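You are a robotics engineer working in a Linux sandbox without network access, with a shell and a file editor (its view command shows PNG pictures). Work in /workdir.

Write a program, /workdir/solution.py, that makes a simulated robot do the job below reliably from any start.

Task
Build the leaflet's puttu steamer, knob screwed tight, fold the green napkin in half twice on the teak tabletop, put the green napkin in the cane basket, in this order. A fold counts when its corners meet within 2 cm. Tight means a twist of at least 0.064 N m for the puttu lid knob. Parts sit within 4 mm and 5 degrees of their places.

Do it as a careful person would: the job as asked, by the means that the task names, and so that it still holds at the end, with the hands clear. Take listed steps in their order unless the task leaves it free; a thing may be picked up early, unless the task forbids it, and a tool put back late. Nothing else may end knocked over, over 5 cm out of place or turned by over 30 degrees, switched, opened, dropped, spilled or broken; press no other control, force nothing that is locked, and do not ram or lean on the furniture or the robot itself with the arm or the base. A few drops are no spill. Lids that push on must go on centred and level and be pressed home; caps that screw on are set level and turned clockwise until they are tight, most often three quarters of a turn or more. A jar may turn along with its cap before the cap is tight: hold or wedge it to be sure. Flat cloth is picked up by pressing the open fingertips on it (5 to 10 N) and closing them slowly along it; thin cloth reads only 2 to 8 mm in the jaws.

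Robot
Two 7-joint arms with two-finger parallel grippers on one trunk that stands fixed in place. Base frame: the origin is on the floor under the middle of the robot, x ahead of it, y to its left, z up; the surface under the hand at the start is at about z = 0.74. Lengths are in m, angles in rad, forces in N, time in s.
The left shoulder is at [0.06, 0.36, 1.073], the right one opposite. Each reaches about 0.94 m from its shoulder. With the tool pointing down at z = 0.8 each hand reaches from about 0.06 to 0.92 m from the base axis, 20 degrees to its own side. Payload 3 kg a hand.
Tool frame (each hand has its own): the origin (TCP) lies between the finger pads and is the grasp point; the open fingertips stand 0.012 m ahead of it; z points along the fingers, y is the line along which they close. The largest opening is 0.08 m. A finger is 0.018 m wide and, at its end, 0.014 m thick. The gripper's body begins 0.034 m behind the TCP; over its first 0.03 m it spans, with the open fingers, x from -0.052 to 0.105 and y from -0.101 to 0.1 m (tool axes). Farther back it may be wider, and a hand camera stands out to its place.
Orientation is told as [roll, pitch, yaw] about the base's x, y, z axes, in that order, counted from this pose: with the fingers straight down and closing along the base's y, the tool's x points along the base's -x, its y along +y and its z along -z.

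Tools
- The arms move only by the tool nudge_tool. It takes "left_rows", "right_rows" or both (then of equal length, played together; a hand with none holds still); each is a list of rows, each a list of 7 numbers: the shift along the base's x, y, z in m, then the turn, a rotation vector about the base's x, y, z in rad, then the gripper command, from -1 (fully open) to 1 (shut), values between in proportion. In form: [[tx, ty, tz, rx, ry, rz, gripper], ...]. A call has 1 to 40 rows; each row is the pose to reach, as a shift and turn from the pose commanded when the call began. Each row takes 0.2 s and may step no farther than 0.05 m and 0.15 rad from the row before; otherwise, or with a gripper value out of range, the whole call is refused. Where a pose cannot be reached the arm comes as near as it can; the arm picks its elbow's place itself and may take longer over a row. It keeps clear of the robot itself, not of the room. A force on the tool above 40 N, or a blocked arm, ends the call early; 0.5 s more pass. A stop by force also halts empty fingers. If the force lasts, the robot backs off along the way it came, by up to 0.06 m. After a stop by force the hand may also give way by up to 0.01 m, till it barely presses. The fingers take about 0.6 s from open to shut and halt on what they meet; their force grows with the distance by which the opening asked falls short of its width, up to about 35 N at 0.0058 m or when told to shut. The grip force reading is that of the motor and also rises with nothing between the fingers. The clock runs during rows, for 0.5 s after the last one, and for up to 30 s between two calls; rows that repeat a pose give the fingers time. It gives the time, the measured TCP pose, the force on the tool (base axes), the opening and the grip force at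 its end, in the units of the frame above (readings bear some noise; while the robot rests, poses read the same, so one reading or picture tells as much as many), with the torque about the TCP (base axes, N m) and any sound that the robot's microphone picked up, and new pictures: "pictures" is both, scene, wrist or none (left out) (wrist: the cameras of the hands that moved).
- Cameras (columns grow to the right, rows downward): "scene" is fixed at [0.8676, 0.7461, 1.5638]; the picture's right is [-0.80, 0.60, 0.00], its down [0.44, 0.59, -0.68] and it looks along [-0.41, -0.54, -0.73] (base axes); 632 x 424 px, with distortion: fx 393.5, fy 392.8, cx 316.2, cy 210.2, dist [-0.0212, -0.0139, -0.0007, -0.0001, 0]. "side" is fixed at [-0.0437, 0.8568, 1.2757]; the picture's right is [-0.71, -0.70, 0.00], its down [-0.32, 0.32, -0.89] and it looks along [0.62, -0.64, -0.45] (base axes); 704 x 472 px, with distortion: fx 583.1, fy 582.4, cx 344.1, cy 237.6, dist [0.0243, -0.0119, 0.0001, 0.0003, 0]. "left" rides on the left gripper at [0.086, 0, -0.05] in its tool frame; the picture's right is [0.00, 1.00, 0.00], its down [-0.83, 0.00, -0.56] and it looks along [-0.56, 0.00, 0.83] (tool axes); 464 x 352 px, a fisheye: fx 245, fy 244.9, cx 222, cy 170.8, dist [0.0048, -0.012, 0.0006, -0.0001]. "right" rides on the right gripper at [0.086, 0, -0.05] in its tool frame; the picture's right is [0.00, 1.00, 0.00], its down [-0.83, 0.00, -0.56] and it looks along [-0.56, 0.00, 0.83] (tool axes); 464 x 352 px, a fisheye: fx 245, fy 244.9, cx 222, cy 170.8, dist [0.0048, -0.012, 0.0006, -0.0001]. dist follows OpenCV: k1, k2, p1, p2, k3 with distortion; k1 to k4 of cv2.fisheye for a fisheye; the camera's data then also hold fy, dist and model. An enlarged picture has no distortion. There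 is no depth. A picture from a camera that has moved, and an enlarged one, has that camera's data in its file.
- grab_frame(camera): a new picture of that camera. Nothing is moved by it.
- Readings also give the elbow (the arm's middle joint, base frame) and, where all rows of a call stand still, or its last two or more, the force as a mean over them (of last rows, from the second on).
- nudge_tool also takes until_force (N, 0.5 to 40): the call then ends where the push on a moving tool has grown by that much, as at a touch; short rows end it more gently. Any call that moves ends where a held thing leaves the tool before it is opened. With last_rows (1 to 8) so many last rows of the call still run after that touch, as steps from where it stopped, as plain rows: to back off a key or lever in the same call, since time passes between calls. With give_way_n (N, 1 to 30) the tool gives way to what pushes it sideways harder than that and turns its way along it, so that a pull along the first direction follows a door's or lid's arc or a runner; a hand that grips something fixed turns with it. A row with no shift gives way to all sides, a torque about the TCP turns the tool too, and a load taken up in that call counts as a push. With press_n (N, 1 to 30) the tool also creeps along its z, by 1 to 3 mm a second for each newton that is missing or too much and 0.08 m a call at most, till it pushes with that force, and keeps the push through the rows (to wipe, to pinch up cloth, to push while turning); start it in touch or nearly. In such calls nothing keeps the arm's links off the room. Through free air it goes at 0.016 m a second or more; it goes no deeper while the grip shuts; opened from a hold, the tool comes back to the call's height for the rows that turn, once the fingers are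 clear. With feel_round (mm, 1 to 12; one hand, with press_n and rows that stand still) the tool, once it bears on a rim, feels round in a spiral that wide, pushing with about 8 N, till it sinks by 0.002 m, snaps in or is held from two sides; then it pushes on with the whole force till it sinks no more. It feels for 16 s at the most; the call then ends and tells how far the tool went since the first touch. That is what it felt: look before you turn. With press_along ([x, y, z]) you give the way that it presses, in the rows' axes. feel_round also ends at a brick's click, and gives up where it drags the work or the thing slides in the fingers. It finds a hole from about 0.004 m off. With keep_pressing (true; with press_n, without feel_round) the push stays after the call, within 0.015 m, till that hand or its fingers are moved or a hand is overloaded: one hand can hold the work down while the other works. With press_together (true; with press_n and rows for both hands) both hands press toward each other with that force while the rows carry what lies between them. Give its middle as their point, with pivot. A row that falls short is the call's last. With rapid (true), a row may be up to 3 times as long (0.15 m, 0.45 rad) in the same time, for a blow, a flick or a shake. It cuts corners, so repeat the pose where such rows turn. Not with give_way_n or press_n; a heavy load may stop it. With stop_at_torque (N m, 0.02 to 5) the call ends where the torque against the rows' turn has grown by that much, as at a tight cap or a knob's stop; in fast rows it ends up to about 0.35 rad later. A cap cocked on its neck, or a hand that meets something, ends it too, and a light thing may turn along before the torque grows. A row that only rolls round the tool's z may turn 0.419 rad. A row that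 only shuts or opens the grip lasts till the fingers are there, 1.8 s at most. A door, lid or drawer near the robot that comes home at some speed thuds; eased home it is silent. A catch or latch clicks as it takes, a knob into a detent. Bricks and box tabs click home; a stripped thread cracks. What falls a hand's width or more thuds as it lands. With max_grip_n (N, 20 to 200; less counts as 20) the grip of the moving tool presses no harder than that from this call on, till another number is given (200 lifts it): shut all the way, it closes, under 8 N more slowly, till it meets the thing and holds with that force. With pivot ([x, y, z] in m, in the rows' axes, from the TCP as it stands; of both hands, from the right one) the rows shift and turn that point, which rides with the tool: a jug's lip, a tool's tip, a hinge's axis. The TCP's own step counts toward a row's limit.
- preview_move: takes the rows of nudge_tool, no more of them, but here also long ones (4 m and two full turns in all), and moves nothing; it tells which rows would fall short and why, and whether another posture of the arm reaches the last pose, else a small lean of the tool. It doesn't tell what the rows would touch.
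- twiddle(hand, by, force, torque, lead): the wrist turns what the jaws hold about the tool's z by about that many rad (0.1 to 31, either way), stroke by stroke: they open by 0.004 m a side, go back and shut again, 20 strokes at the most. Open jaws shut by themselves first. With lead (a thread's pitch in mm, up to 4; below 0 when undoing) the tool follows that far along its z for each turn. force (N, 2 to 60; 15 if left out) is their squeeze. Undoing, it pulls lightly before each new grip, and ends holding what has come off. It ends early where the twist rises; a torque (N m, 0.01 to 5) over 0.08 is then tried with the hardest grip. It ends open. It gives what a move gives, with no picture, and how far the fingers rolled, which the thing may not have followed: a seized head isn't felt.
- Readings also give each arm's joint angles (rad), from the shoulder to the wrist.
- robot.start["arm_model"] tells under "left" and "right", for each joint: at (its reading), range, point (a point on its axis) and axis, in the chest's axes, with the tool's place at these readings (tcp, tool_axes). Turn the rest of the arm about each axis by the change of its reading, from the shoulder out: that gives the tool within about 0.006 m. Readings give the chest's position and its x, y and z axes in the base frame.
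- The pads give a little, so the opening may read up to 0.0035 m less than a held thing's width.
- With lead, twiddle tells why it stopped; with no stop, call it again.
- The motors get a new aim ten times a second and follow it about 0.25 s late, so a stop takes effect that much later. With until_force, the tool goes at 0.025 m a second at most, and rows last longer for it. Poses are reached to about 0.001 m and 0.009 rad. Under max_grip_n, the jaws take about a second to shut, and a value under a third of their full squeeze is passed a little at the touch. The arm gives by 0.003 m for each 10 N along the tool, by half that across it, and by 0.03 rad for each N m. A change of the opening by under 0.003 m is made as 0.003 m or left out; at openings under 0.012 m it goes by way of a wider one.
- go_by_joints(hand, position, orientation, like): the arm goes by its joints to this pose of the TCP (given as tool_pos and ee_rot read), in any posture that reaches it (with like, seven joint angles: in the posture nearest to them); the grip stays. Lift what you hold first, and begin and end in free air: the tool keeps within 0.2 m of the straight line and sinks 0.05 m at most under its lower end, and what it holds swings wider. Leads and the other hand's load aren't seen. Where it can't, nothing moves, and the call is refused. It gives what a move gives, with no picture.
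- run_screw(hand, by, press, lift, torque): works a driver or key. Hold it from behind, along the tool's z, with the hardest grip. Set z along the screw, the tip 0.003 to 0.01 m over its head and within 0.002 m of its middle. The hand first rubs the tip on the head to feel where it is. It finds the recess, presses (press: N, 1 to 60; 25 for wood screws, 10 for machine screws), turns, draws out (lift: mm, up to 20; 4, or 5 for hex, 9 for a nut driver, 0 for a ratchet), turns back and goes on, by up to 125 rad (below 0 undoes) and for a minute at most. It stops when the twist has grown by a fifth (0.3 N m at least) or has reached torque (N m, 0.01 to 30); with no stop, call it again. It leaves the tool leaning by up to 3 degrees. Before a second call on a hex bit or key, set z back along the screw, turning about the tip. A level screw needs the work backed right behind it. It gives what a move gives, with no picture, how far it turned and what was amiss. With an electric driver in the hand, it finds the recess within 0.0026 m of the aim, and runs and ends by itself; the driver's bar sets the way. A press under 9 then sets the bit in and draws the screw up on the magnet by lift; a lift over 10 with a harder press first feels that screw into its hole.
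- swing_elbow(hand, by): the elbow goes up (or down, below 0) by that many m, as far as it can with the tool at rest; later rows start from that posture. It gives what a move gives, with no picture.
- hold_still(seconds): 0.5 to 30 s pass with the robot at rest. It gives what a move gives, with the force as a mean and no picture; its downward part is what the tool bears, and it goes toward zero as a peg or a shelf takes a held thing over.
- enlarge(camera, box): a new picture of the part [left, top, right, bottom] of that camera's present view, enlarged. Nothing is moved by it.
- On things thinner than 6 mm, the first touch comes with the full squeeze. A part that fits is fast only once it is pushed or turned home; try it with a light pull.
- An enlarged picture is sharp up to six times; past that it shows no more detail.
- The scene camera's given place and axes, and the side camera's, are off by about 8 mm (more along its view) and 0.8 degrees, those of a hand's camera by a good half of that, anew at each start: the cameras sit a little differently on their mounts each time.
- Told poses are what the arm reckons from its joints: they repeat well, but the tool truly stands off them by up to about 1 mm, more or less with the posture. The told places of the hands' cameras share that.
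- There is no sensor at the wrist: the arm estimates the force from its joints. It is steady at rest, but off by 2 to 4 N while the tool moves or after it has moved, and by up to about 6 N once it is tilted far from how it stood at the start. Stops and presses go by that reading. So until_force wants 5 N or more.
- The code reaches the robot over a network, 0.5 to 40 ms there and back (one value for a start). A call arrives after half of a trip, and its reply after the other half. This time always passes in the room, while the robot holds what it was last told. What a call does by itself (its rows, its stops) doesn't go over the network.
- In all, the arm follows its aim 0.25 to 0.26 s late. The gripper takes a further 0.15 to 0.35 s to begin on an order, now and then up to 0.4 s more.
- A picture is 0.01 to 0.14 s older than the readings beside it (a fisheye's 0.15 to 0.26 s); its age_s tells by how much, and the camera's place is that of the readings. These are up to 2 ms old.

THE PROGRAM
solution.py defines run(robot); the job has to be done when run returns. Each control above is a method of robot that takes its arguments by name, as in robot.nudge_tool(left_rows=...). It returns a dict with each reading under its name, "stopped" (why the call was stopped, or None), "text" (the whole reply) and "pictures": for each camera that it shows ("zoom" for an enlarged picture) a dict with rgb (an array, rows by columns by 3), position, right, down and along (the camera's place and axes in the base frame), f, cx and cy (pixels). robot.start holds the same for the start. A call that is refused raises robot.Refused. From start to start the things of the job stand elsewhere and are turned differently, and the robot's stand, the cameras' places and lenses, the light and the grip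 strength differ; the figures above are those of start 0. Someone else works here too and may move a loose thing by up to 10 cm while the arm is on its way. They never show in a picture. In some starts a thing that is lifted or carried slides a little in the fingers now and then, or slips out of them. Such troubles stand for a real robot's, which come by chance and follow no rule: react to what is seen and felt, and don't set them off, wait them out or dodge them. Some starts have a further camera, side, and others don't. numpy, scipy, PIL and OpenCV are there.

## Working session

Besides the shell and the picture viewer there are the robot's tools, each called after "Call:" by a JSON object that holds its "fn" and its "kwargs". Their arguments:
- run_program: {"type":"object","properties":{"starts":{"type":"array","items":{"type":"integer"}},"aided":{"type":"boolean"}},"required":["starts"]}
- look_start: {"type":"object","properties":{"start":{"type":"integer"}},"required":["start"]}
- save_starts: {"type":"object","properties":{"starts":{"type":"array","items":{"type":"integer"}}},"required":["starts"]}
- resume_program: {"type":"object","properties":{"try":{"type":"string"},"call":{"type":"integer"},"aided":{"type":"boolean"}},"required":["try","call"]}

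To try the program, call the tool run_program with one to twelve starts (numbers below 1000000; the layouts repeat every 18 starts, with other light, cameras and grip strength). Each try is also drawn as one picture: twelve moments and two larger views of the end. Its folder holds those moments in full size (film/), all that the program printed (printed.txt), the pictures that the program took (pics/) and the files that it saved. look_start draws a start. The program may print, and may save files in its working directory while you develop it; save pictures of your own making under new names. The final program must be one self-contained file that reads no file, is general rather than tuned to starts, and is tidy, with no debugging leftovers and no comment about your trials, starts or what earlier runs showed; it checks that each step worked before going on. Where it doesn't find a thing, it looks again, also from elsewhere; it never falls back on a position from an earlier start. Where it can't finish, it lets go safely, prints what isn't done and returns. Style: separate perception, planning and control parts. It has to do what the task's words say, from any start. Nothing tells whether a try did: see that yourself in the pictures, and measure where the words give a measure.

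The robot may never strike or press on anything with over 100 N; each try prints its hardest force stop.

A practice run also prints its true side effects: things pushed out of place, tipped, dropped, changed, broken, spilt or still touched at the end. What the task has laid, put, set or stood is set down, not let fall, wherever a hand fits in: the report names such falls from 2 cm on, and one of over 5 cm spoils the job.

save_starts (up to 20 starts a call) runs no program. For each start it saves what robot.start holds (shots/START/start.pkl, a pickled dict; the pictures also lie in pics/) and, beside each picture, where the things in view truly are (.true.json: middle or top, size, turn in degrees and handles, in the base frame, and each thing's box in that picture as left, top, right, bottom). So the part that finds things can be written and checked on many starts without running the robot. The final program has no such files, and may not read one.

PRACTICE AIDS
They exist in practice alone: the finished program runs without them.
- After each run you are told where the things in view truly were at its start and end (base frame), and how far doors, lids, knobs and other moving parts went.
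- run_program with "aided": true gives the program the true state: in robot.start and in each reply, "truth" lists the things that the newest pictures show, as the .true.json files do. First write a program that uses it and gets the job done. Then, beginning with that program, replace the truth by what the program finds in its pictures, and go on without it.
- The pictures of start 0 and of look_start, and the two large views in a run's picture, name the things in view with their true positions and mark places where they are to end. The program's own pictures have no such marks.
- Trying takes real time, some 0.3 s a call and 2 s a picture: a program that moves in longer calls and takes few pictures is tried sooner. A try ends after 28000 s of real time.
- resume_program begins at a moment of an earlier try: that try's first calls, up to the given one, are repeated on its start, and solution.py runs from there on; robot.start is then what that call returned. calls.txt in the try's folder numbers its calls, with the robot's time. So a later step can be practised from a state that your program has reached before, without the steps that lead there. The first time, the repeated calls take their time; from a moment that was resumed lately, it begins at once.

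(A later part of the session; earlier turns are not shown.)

Call:
{"fn": "run_program", "kwargs": {"starts": [126,128,129,130,131,134,135,136,138,139,142,143], "aided": true}}

```text
start 126: the program ran to its end; ended at 1007 s after 530 calls; force stops 0; side effects: none; picture: runs/045_start126/film.png
truly, at the start (base frame, m): puttu pot middle [0.541, 0.308, 0.799], turned -25.0 degrees; steam nozzle middle [0.374, 0.277, 0.772], turned 92.0 degrees; sieve disc middle [0.659, 0.395, 0.764], turned 101.0 degrees; puttu cup lid middle [0.563, 0.477, 0.77], turned -167.0 degrees; puttu cup middle [0.405, 0.494, 0.781], turned 59.0 degrees; puttu lid knob middle [0.397, 0.352, 0.759], turned -100.0 degrees; green napkin middle [0.493, -0.021, 0.764], its own corners [[0.524, -0.028, 0.741], [0.47, 0.065, 0.741], [0.427, 0.028, 0.757], [0.575, -0.16, 0.754]], 18% lying open; teak tabletop top [0.685, 0.003, 0.74], turned -90.0 degrees; cane basket top [0.485, -0.307, 0.745], turned -97.0 degrees; yellow prep board middle [0.497, 0.361, 0.745], turned -88.0 degrees; cane basket middle [0.485, -0.307, 0.757], turned -97.0 degrees
truly, at the end (base frame, m): puttu pot middle [0.545, 0.692, 0.789], turned -26.0 degrees; steam nozzle middle [0.546, 0.691, 0.853], turned 44.0 degrees; sieve disc middle [0.546, 0.691, 0.894], turned 52.0 degrees; puttu cup lid middle [0.546, 0.691, 0.933], turned 138.0 degrees; puttu cup middle [0.57, 0.697, 0.888], turned 13.0 degrees; puttu lid knob middle [0.546, 0.691, 0.953], turned -26.0 degrees; green napkin middle [0.583, 0.015, 0.742], its own corners [[0.411, 0.196, 0.746], [0.405, -0.155, 0.741], [0.728, -0.156, 0.741], [0.717, 0.165, 0.741]], 95% lying open; teak tabletop top [0.685, 0.003, 0.74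], turned -90.0 degrees; cane basket top [0.485, -0.309, 0.745], turned -97.0 degrees; puttu steamer leaflet middle [0.845, 0.402, 0.873], turned -75.0 degrees; cane basket middle [0.485, -0.309, 0.757], turned -97.0 degrees; yellow prep board middle [0.497, 0.361, 0.745], turned -88.0 degrees
Building the steamer: a hand did not get to its place (stopped in row 6 (left hand): the held thing left the tool; the commanded pose is now the measured one).
Building the steamer: the sieve is not in the fingers.
Building the steamer: the knob is not in the fingers.

start 128: the program ran to its end; ended at 972 s after 490 calls; force stops 0; side effects: none; picture: runs/045_start128/film.png
truly, at the start (base frame, m): puttu pot middle [0.541, 0.332, 0.799], turned -93.0 degrees; steam nozzle middle [0.411, 0.259, 0.77], turned -131.0 degrees; sieve disc middle [0.663, 0.271, 0.764], turned -3.0 degrees; puttu cup lid middle [0.65, 0.476, 0.77], turned -144.0 degrees; puttu cup middle [0.468, 0.471, 0.781], turned 177.0 degrees; puttu lid knob middle [0.695, 0.349, 0.759], turned 121.0 degrees; green napkin middle [0.605, 0.083, 0.763], its own corners [[0.636, 0.076, 0.74], [0.596, 0.179, 0.741], [0.554, 0.149, 0.754], [0.68, -0.015, 0.743]], 20% lying open; teak tabletop top [0.735, 0.053, 0.74], turned -90.0 degrees; cane basket top [0.551, -0.253, 0.745], turned -101.0 degrees; yellow prep board middle [0.544, 0.392, 0.745], turned -93.0 degrees; cane basket middle [0.551, -0.253, 0.757], turned -101.0 degrees
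truly, at the end (base frame, m): puttu pot middle [0.553, 0.724, 0.789], turned -87.0 degrees; steam nozzle middle [0.552, 0.723, 0.853], turned -144.0 degrees; sieve disc middle [0.551, 0.723, 0.894], turned -60.0 degrees; puttu cup lid middle [0.552, 0.723, 0.933], turned 158.0 degrees; puttu cup middle [0.54, 0.745, 0.888], turned 120.0 degrees; puttu lid knob middle [0.552, 0.723, 0.953], turned 121.0 degrees; green napkin middle [0.576, 0.2, 0.745], its own corners [[0.723, 0.019, 0.741], [0.393, 0.032, 0.741], [0.414, 0.383, 0.754], [0.741, 0.364, 0.741]], 95% lying open; teak tabletop top [0.735, 0.053, 0.74], turned -90.0 degrees; cane basket top [0.551, -0.253, 0.745], turned -101.0 degrees; cane basket middle [0.551, -0.253, 0.757], turned -101.0 degrees; red nonstick pan middle [0.74, 0.053, 0.457], turned -90.0 degrees; green prep board middle [0.74, 0.053, 0.425], turned -90.0 degrees
Building the steamer: the fingers ran into something on the way to the cup.

start 129: the program ran to its end; ended at 1174 s after 590 calls; force stops 1, the hardest at 40 N; side effects: none; picture: runs/045_start129/film.png
truly, at the start (base frame, m): puttu pot middle [0.482, 0.342, 0.799], turned -89.0 degrees; steam nozzle middle [0.348, 0.291, 0.772], turned -76.0 degrees; sieve disc middle [0.622, 0.361, 0.764], turned 5.0 degrees; puttu cup lid middle [0.543, 0.541, 0.768], turned 137.0 degrees; puttu cup middle [0.367, 0.497, 0.781], turned 173.0 degrees; puttu lid knob middle [0.387, 0.388, 0.759], turned 102.0 degrees; green napkin middle [0.569, 0.015, 0.762], its own corners [[0.592, 0.004, 0.741], [0.597, 0.109, 0.741], [0.552, 0.096, 0.742], [0.497, -0.102, 0.741]], 22% lying open; teak tabletop top [0.685, 0.053, 0.74], turned -90.0 degrees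; cane basket top [0.53, -0.283, 0.745], turned -83.0 degrees; yellow prep board middle [0.481, 0.402, 0.745], turned -89.0 degrees; cane basket middle [0.53, -0.283, 0.757], turned -83.0 degrees
truly, at the end (base frame, m): puttu pot middle [0.4, 0.734, 0.789], turned -61.0 degrees; steam nozzle middle [0.4, 0.732, 0.853], turned 89.0 degrees; sieve disc middle [0.401, 0.733, 0.894], turned 166.0 degrees; puttu cup lid middle [0.399, 0.732, 0.933], turned -158.0 degrees; puttu cup middle [0.424, 0.724, 0.888], turned -19.0 degrees; puttu lid knob middle [0.399, 0.732, 0.953], turned -67.0 degrees; green napkin middle [0.55, 0.061, 0.742], its own corners [[0.384, -0.119, 0.743], [0.704, -0.098, 0.741], [0.717, 0.236, 0.741], [0.371, 0.225, 0.752]], 96% lying open; teak tabletop top [0.685, 0.053, 0.74], turned -90.0 degrees; cane basket top [0.53, -0.283, 0.745], turned -83.0 degrees; cane basket middle [0.53, -0.283, 0.757], turned -83.0 degrees; puttu steamer leaflet middle [0.887, 0.481, 0.873], turned -74.0 degrees; yellow prep board middle [0.485, 0.409, 0.745], turned -87.0 degrees
Building the steamer: a hand did not get to its place (stopped in row 7 (left hand): the held thing left the tool; the commanded pose is now the measured one).
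Building the steamer: a hand did not get to its place (stopped in row 2 (left hand): the held thing left the tool; the commanded pose is now the measured one).
Handling the napkin: the hands could not follow their way.
Handling the napkin: the napkin slipped out of the fingers.

start 130: the program ran to its end; ended at 1012 s after 519 calls; force stops 1, the hardest at 40 N; side effects: none; picture: runs/045_start130/film.png
truly, at the start (base frame, m): puttu pot middle [0.436, 0.377, 0.799], turned -89.0 degrees; steam nozzle middle [0.293, 0.362, 0.772], turned -133.0 degrees; sieve disc middle [0.595, 0.319, 0.764], turned 137.0 degrees; puttu cup lid middle [0.579, 0.486, 0.77], turned -108.0 degrees; puttu cup middle [0.362, 0.573, 0.781], turned 54.0 degrees; puttu lid knob middle [0.3, 0.446, 0.759], turned 91.0 degrees; green napkin middle [0.431, 0.057, 0.762], its own corners [[0.456, 0.057, 0.741], [0.423, 0.158, 0.741], [0.382, 0.112, 0.771], [0.447, -0.089, 0.741]], 23% lying open; teak tabletop top [0.635, 0.103, 0.74], turned -90.0 degrees; cane basket top [0.417, -0.27, 0.745], turned -77.0 degrees; yellow prep board middle [0.435, 0.437, 0.745], turned -89.0 degrees; puttu steamer leaflet middle [0.785, 0.503, 0.873], turned -97.0 degrees
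truly, at the end (base frame, m): puttu pot middle [0.522, 0.763, 0.789], turned -81.0 degrees; steam nozzle middle [0.522, 0.763, 0.853], turned -157.0 degrees; sieve disc middle [0.522, 0.763, 0.894], turned 114.0 degrees; puttu cup lid middle [0.522, 0.763, 0.933], turned -163.0 degrees; puttu cup middle [0.543, 0.778, 0.888], turned 36.0 degrees; puttu lid knob middle [0.522, 0.763, 0.953], turned -145.0 degrees; green napkin middle [0.682, 0.015, 0.745], its own corners [[0.551, 0.026, 0.741], [0.579, -0.044, 0.742], [0.592, -0.069, 0.741], [0.581, -0.026, 0.745]], 29% lying open; teak tabletop top [0.635, 0.103, 0.74], turned -90.0 degrees; cane basket top [0.417, -0.27, 0.745], turned -77.0 degrees; cane basket middle [0.417, -0.27, 0.757], turned -77.0 degrees; puttu steamer leaflet middle [0.785, 0.503, 0.873], turned -97.0 degrees
The napkin does not lie neatly folded, so it is spread again.
The napkin does not lie neatly folded, so it is spread again.

start 131: the program ran to its end; ended at 1040 s after 481 calls; force stops 0; side effects: none; picture: runs/045_start131/film.png
truly, at the start (base frame, m): puttu pot middle [0.574, 0.43, 0.799], turned 26.0 degrees; steam nozzle middle [0.416, 0.428, 0.772], turned 41.0 degrees; sieve disc middle [0.715, 0.513, 0.764], turned -10.0 degrees; puttu cup lid middle [0.68, 0.638, 0.77], turned -54.0 degrees; puttu cup middle [0.506, 0.624, 0.781], turned 25.0 degrees; puttu lid knob middle [0.445, 0.526, 0.759], turned 91.0 degrees; green napkin middle [0.624, 0.117, 0.765], its own corners [[0.627, 0.113, 0.741], [0.631, 0.212, 0.741], [0.575, 0.182, 0.768], [0.641, -0.019, 0.797]], 18% lying open; teak tabletop top [0.785, 0.153, 0.74], turned -90.0 degrees; cane basket top [0.651, -0.132,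 0.745], turned -107.0 degrees; cane basket middle [0.651, -0.132, 0.757], turned -107.0 degrees
truly, at the end (base frame, m): puttu pot middle [0.492, 0.801, 0.789], turned 51.0 degrees; steam nozzle middle [0.492, 0.799, 0.853], turned -20.0 degrees; sieve disc middle [0.492, 0.798, 0.894], turned -73.0 degrees; puttu cup lid middle [0.491, 0.799, 0.933], turned 24.0 degrees; puttu cup middle [0.512, 0.785, 0.888], turned -34.0 degrees; puttu lid knob middle [0.491, 0.799, 0.953], turned -87.0 degrees; green napkin middle [0.647, 0.313, 0.748], its own corners [[0.873, 0.297, 0.743], [0.618, 0.099, 0.741], [0.435, 0.4, 0.753], [0.615, 0.373, 0.741]], 63% lying open; teak tabletop top [0.785, 0.153, 0.74], turned -90.0 degrees; cane basket top [0.651, -0.132, 0.745], turned -107.0 degrees; yellow prep board middle [0.58, 0.518, 0.745], turned -89.0 degrees; puttu steamer leaflet middle [0.916, 0.608, 0.873], turned -92.0 degrees

start 134: the program ran to its end; ended at 1005 s after 567 calls; force stops 0; side effects: none; picture: runs/045_start134/film.png
truly, at the start (base frame, m): puttu pot middle [0.539, 0.408, 0.799], turned 170.0 degrees; steam nozzle middle [0.406, 0.358, 0.77], turned -66.0 degrees; sieve disc middle [0.698, 0.37, 0.764], turned -85.0 degrees; puttu cup lid middle [0.602, 0.603, 0.77], turned 164.0 degrees; puttu cup middle [0.448, 0.68, 0.764], turned 42.0 degrees; puttu lid knob middle [0.757, 0.571, 0.749], turned 129.0 degrees; green napkin middle [0.622, 0.183, 0.762], its own corners [[0.646, 0.171, 0.741], [0.645, 0.279, 0.741], [0.575, 0.255, 0.759], [0.611, 0.043, 0.741]], 21% lying open; teak tabletop top [0.735, 0.153, 0.74], turned -90.0 degrees; cane basket top [0.519, -0.169, 0.745], turned -86.0 degrees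; cane basket middle [0.519, -0.169, 0.757], turned -86.0 degrees; yellow prep board middle [0.535, 0.496, 0.745], turned -91.0 degrees
truly, at the end (base frame, m): puttu pot middle [0.588, 0.759, 0.789], turned -156.0 degrees; steam nozzle middle [0.589, 0.758, 0.853], turned -47.0 degrees; sieve disc middle [0.588, 0.759, 0.894], turned -121.0 degrees; puttu cup lid middle [0.588, 0.758, 0.933], turned 114.0 degrees; puttu cup middle [0.587, 0.734, 0.888], turned -96.0 degrees; puttu lid knob middle [0.588, 0.758, 0.953], turned 82.0 degrees; green napkin middle [0.521, -0.176, 0.749], its own corners [[0.425, -0.102, 0.747], [0.425, -0.119, 0.746], [0.427, -0.111, 0.746], [0.426, -0.101, 0.748]], 26% lying open; teak tabletop top [0.735, 0.153, 0.74], turned -90.0 degrees; cane basket top [0.519, -0.169, 0.745], turned -86.0 degrees; cane basket middle [0.519, -0.169, 0.757], turned -86.0 degrees
Building the steamer: the knob is not in the fingers.
Building the steamer: a hand did not get to its place (stopped in row 13 (left hand): the held thing left the tool; the commanded pose is now the measured one).

start 135: the program ran to its end; ended at 1111 s after 549 calls; force stops 1, the hardest at 40 N; side effects: none; picture: runs/045_start135/film.png
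truly, at the start (base frame, m): puttu pot middle [0.572, 0.367, 0.799], turned 49.0 degrees; steam nozzle middle [0.427, 0.366, 0.772], turned 94.0 degrees; sieve disc middle [0.71, 0.441, 0.764], turned 108.0 degrees; puttu cup lid middle [0.626, 0.565, 0.77], turned -162.0 degrees; puttu cup middle [0.486, 0.523, 0.781], turned -176.0 degrees; puttu lid knob middle [0.378, 0.434, 0.759], turned -135.0 degrees; green napkin middle [0.516, 0.07, 0.76], its own corners [[0.542, 0.069, 0.741], [0.519, 0.167, 0.741], [0.463, 0.122, 0.759], [0.549, -0.071, 0.741]], 21% lying open; teak tabletop top [0.735, 0.103, 0.74], turned -90.0 degrees; cane basket top [0.532, -0.24, 0.745], turned -88.0 degrees; yellow prep board middle [0.546, 0.455, 0.745], turned -86.0 degrees
truly, at the end (base frame, m): puttu pot middle [0.439, 0.785, 0.789], turned 46.0 degrees; steam nozzle middle [0.439, 0.784, 0.853], turned -32.0 degrees; sieve disc middle [0.439, 0.786, 0.894], turned -18.0 degrees; puttu cup lid middle [0.438, 0.785, 0.933], turned -62.0 degrees; puttu cup middle [0.453, 0.804, 0.888], turned 54.0 degrees; puttu lid knob middle [0.438, 0.785, 0.953], turned 130.0 degrees; green napkin middle [0.703, 0.023, 0.744], its own corners [[0.598, 0.083, 0.745], [0.614, 0.094, 0.741], [0.62, 0.104, 0.741], [0.609, 0.088, 0.743]], 26% lying open; teak tabletop top [0.735, 0.103, 0.74], turned -90.0 degrees; cane basket top [0.532, -0.24, 0.745], turned -88.0 degrees; cane basket middle [0.532, -0.24, 0.757], turned -88.0 degrees; puttu steamer leaflet middle [0.931, 0.477, 0.873], turned -96.0 degrees; yellow prep board middle [0.546, 0.455, 0.745], turned -86.0 degrees
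Handling the napkin: the napkin slipped out of the fingers.
Handling the napkin: a pinch came up empty.
Handling the napkin: the napkin slipped out of the fingers.

start 136: the program ran to its end; ended at 994 s after 475 calls; force stops 0; side effects: none; picture: runs/045_start136/film.png
truly, at the start (base frame, m): puttu pot middle [0.513, 0.425, 0.797], turned 69.0 degrees; steam nozzle middle [0.353, 0.476, 0.772], turned 92.0 degrees; sieve disc middle [0.64, 0.482, 0.764], turned 108.0 degrees; puttu cup lid middle [0.557, 0.639, 0.77], turned 67.0 degrees; puttu cup middle [0.414, 0.642, 0.781], turned -179.0 degrees; puttu lid knob middle [0.36, 0.577, 0.759], turned 91.0 degrees; green napkin middle [0.558, 0.179, 0.764], its own corners [[0.585, 0.186, 0.74], [0.536, 0.279, 0.741], [0.504, 0.239, 0.763], [0.581, 0.06, 0.749]], 18% lying open; teak tabletop top [0.685, 0.203, 0.74], turned -90.0 degrees; cane basket top [0.444, -0.136, 0.745], turned -98.0 degrees; yellow prep board middle [0.495, 0.568, 0.745], turned -89.0 degrees; cane basket middle [0.444, -0.136, 0.757], turned -98.0 degrees
truly, at the end (base frame, m): puttu pot middle [0.392, 0.859, 0.789], turned 99.0 degrees; steam nozzle middle [0.393, 0.859, 0.853], turned 4.0 degrees; sieve disc middle [0.393, 0.859, 0.894], turned 23.0 degrees; puttu cup lid middle [0.393, 0.858, 0.933], turned -79.0 degrees; puttu cup middle [0.392, 0.884, 0.888], turned 92.0 degrees; puttu lid knob middle [0.393, 0.858, 0.953], turned -161.0 degrees; green napkin middle [0.54, 0.214, 0.742], its own corners [[0.704, 0.386, 0.742], [0.357, 0.379, 0.741], [0.377, 0.026, 0.748], [0.712, 0.064, 0.741]], 94% lying open; teak tabletop top [0.685, 0.203, 0.74], turned -90.0 degrees; cane basket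 top [0.444, -0.136, 0.745], turned -98.0 degrees; puttu steamer leaflet middle [0.876, 0.586, 0.873], turned -105.0 degrees; yellow prep board middle [0.495, 0.568, 0.745], turned -89.0 degrees; cane basket middle [0.444, -0.136, 0.757], turned -98.0 degrees
Handling the napkin: a pinch came up empty.
Handling the napkin: the napkin slipped out of the fingers.

start 138: the program ran to its end; ended at 1410 s after 731 calls; force stops 2, the hardest at 40 N; side effects: none; picture: runs/045_start138/film.png
truly, at the start (base frame, m): puttu pot middle [0.471, 0.278, 0.799], turned 174.0 degrees; steam nozzle middle [0.28, 0.29, 0.772], turned -165.0 degrees; sieve disc middle [0.613, 0.263, 0.761], turned -156.0 degrees; puttu cup lid middle [0.592, 0.365, 0.77], turned -89.0 degrees; puttu cup middle [0.4, 0.495, 0.781], turned -113.0 degrees; puttu lid knob middle [0.264, 0.491, 0.754], turned 38.0 degrees; green napkin middle [0.526, 0.031, 0.764], its own corners [[0.553, 0.036, 0.741], [0.48, 0.116, 0.745], [0.478, 0.102, 0.751], [0.563, -0.119, 0.741]], 23% lying open; teak tabletop top [0.635, 0.053, 0.74], turned -90.0 degrees; cane basket top [0.431, -0.327, 0.745], turned -90.0 degrees; yellow prep board middle [0.445, 0.402, 0.745], turned -90.0 degrees; puttu steamer leaflet middle [0.805, 0.445, 0.873], turned -81.0 degrees
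truly, at the end (base frame, m): puttu pot middle [0.512, 0.732, 0.789], turned -126.0 degrees; steam nozzle middle [0.512, 0.733, 0.853], turned 180.0 degrees; sieve disc middle [0.517, 0.244, 0.752], turned -22.0 degrees; puttu cup lid middle [0.592, 0.365, 0.77], turned -89.0 degrees; puttu cup middle [0.5, 0.712, 0.888], turned -120.0 degrees; puttu lid knob middle [0.264, 0.49, 0.754], turned 38.0 degrees; green napkin middle [0.557, -0.02, 0.748], its own corners [[0.435, 0.093, 0.742], [0.572, -0.137, 0.741], [0.591, -0.117, 0.755], [0.482, 0.125, 0.741]], 36% lying open; teak tabletop top [0.635, 0.053, 0.74], turned -90.0 degrees; cane basket top [0.431, -0.327, 0.745], turned -90.0 degrees; cane basket middle [0.431, -0.327, 0.757], turned -90.0 degrees; yellow prep board middle [0.445, 0.402, 0.745], turned -90.0 degrees
Building the steamer: the sieve is not in the fingers.
Building the steamer: the hand has no room to take the sieve.
Building the steamer: the hand has no room to take the sieve.
Building the steamer: the hand has no room to take the sieve.
Building the steamer: the hand has no room to take the sieve.
Building the steamer: the hand has no room to take the sieve.
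Building the steamer: the hand has no room to take the sieve.
Building the steamer: the hand has no room to take the sieve.
Building the steamer: the hand has no room to take the sieve.
Building the steamer: the hand has no room to take the sieve.
Building the steamer: the hand has no room to take the sieve.
Building the steamer: the hand has no room to take the sieve.
Building the steamer: the hand has no room to take the sieve.
Building the steamer: the hand has no room to take the sieve.
Building the steamer: the hand has no room to take the sieve.

start 139: the program ran to its end; ended at 873 s after 469 calls; force stops 0; side effects: none; picture: runs/045_start139/film.png
truly, at the start (base frame, m): puttu pot middle [0.502, 0.342, 0.799], turned 16.0 degrees; steam nozzle middle [0.346, 0.318, 0.772], turned -47.0 degrees; sieve disc middle [0.624, 0.39, 0.764], turned -156.0 degrees; puttu cup lid middle [0.618, 0.549, 0.77], turned -38.0 degrees; puttu cup middle [0.325, 0.561, 0.781], turned 98.0 degrees; puttu lid knob middle [0.395, 0.593, 0.752], turned 5.0 degrees; green napkin middle [0.551, 0.118, 0.766], its own corners [[0.583, 0.115, 0.741], [0.551, 0.223, 0.741], [0.504, 0.175, 0.768], [0.573, -0.034, 0.746]], 19% lying open; teak tabletop top [0.685, 0.103, 0.74], turned -90.0 degrees; cane basket top [0.469, -0.217, 0.745], turned -103.0 degrees; yellow prep board middle [0.496, 0.442, 0.745], turned -88.0 degrees; cane basket middle [0.469, -0.217, 0.757], turned -103.0 degrees
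truly, at the end (base frame, m): puttu pot middle [0.511, 0.769, 0.789], turned 54.0 degrees; steam nozzle middle [0.511, 0.768, 0.853], turned -48.0 degrees; sieve disc middle [0.512, 0.768, 0.894], turned -172.0 degrees; puttu cup lid middle [0.512, 0.767, 0.933], turned -96.0 degrees; puttu cup middle [0.511, 0.793, 0.888], turned 89.0 degrees; puttu lid knob middle [0.512, 0.767, 0.953], turned -36.0 degrees; green napkin middle [0.574, 0.095, 0.742], its own corners [[0.462, 0.311, 0.752], [0.358, -0.016, 0.741], [0.687, -0.118, 0.742], [0.76, 0.212, 0.741]], 93% lying open; teak tabletop top [0.685, 0.103, 0.74], turned -90.0 degrees; cane basket top [0.469, -0.217, 0.745], turned -103.0 degrees; cane basket middle [0.469, -0.217, 0.757], turned -103.0 degrees

start 142: the program ran to its end; ended at 1035 s after 537 calls; force stops 0; side effects: none; picture: runs/045_start142/film.png
truly, at the start (base frame, m): puttu pot middle [0.469, 0.363, 0.799], turned 178.0 degrees; steam nozzle middle [0.337, 0.349, 0.772], turned -133.0 degrees; sieve disc middle [0.649, 0.443, 0.764], turned 110.0 degrees; puttu cup lid middle [0.576, 0.571, 0.77], turned 149.0 degrees; puttu cup middle [0.404, 0.566, 0.781], turned -74.0 degrees; puttu lid knob middle [0.32, 0.468, 0.759], turned -145.0 degrees; green napkin middle [0.502, 0.124, 0.765], its own corners [[0.527, 0.111, 0.741], [0.502, 0.224, 0.741], [0.442, 0.183, 0.774], [0.534, -0.045, 0.743]], 21% lying open; teak tabletop top [0.685, 0.103, 0.74], turned -90.0 degrees; cane basket top [0.502, -0.266, 0.745], turned -87.0 degrees; yellow prep board middle [0.489, 0.456, 0.745], turned -87.0 degrees; cane basket middle [0.502, -0.266, 0.757], turned -87.0 degrees
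truly, at the end (base frame, m): puttu pot middle [0.5, 0.789, 0.789], turned -132.0 degrees; steam nozzle middle [0.5, 0.787, 0.853], turned 172.0 degrees; sieve disc middle [0.5, 0.787, 0.894], turned 60.0 degrees; puttu cup lid middle [0.499, 0.788, 0.933], turned 99.0 degrees; puttu cup middle [0.486, 0.767, 0.888], turned -126.0 degrees; puttu lid knob middle [0.499, 0.788, 0.953], turned 90.0 degrees; green napkin middle [0.577, 0.071, 0.742], its own corners [[0.384, 0.049, 0.748], [0.694, 0.227, 0.741], [0.692, 0.232, 0.741], [0.387, 0.052, 0.754]], 50% lying open; teak tabletop top [0.685, 0.103, 0.74], turned -90.0 degrees; cane basket top [0.502, -0.266, 0.745], turned -87.0 degrees; cane basket middle [0.502, -0.266, 0.757], turned -87.0 degrees; puttu steamer leaflet middle [0.822, 0.495, 0.873], turned -87.0 degrees
Building the steamer: a hand did not get to its place (stopped in row 6 (left hand): the held thing left the tool; the commanded pose is now the measured one).
The napkin does not lie neatly folded, so it is spread again.

start 143: the program ran to its end; ended at 1145 s after 581 calls; force stops 2, the hardest at 40 N; side effects: none; picture: runs/045_start143/film.png
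truly, at the start (base frame, m): puttu pot middle [0.486, 0.387, 0.799], turned 114.0 degrees; steam nozzle middle [0.317, 0.36, 0.769], turned 177.0 degrees; sieve disc middle [0.602, 0.468, 0.764], turned 158.0 degrees; puttu cup lid middle [0.555, 0.597, 0.77], turned 130.0 degrees; puttu cup middle [0.392, 0.681, 0.764], turned 27.0 degrees; puttu lid knob middle [0.281, 0.462, 0.759], turned -101.0 degrees; green napkin middle [0.512, 0.13, 0.758], its own corners [[0.518, 0.119, 0.744], [0.53, 0.22, 0.741], [0.464, 0.174, 0.745], [0.554, -0.022, 0.741]], 26% lying open; teak tabletop top [0.635, 0.153, 0.74], turned -90.0 degrees; cane basket top [0.415, -0.217, 0.745], turned -89.0 degrees; yellow prep board middle [0.445, 0.502, 0.745], turned -90.0 degrees
truly, at the end (base frame, m): puttu pot middle [0.519, 0.824, 0.789], turned 113.0 degrees; steam nozzle middle [0.518, 0.822, 0.853], turned 80.0 degrees; sieve disc middle [0.518, 0.824, 0.894], turned 15.0 degrees; puttu cup lid middle [0.518, 0.822, 0.933], turned -154.0 degrees; puttu cup middle [0.495, 0.814, 0.888], turned -161.0 degrees; puttu lid knob middle [0.518, 0.822, 0.953], turned -13.0 degrees; green napkin middle [0.491, 0.121, 0.746], its own corners [[0.332, 0.256, 0.752], [0.439, 0.017, 0.741], [0.68, 0.028, 0.745], [0.663, 0.188, 0.741]], 56% lying open; teak tabletop top [0.635, 0.153, 0.74], turned -90.0 degrees; cane basket top [0.415, -0.217, 0.745], turned -89.0 degrees; yellow prep board middle [0.445, 0.502, 0.745], turned -90.0 degrees; puttu steamer leaflet middle [0.757, 0.584, 0.873], turned -87.0 degrees
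Handling the napkin: the napkin slipped out of the fingers.
The napkin does not lie neatly folded, so it is spread again.
Handling the napkin: a hand did not get to its place (out of reach).
Handling the napkin: the hands could not follow their way.
Handling the napkin: a pinch came up empty.
Handling the napkin: a pinch came up empty.
```

```bash
cd /workdir; ls; ls runs | tail -20; wc -l src/*.py
```

```text
__pycache__
dev
pics
runs
shots
solution.py
src
start0
tmp
044_start116
044_start117
044_start118
044_start120
044_start121
044_start123
044_start124
044_start125
045_start126
045_start128
045_start129
045_start130
045_start131
045_start134
045_start135
045_start136
045_start138
045_start139
045_start142
045_start143
   127 src/00_geometry.py
   122 src/10_camera.py
   146 src/20_shapes.py
    90 src/22_fit.py
   277 src/24_room.py
   177 src/30_napkin.py
    57 src/40_kinematics.py
   184 src/42_clearance.py
   192 src/44_grasps.py
   381 src/46_lays.py
   105 src/60_rig.py
   139 src/62_pilot.py
   281 src/64_steamer.py
   194 src/66_cloth.py
  2472 total
```

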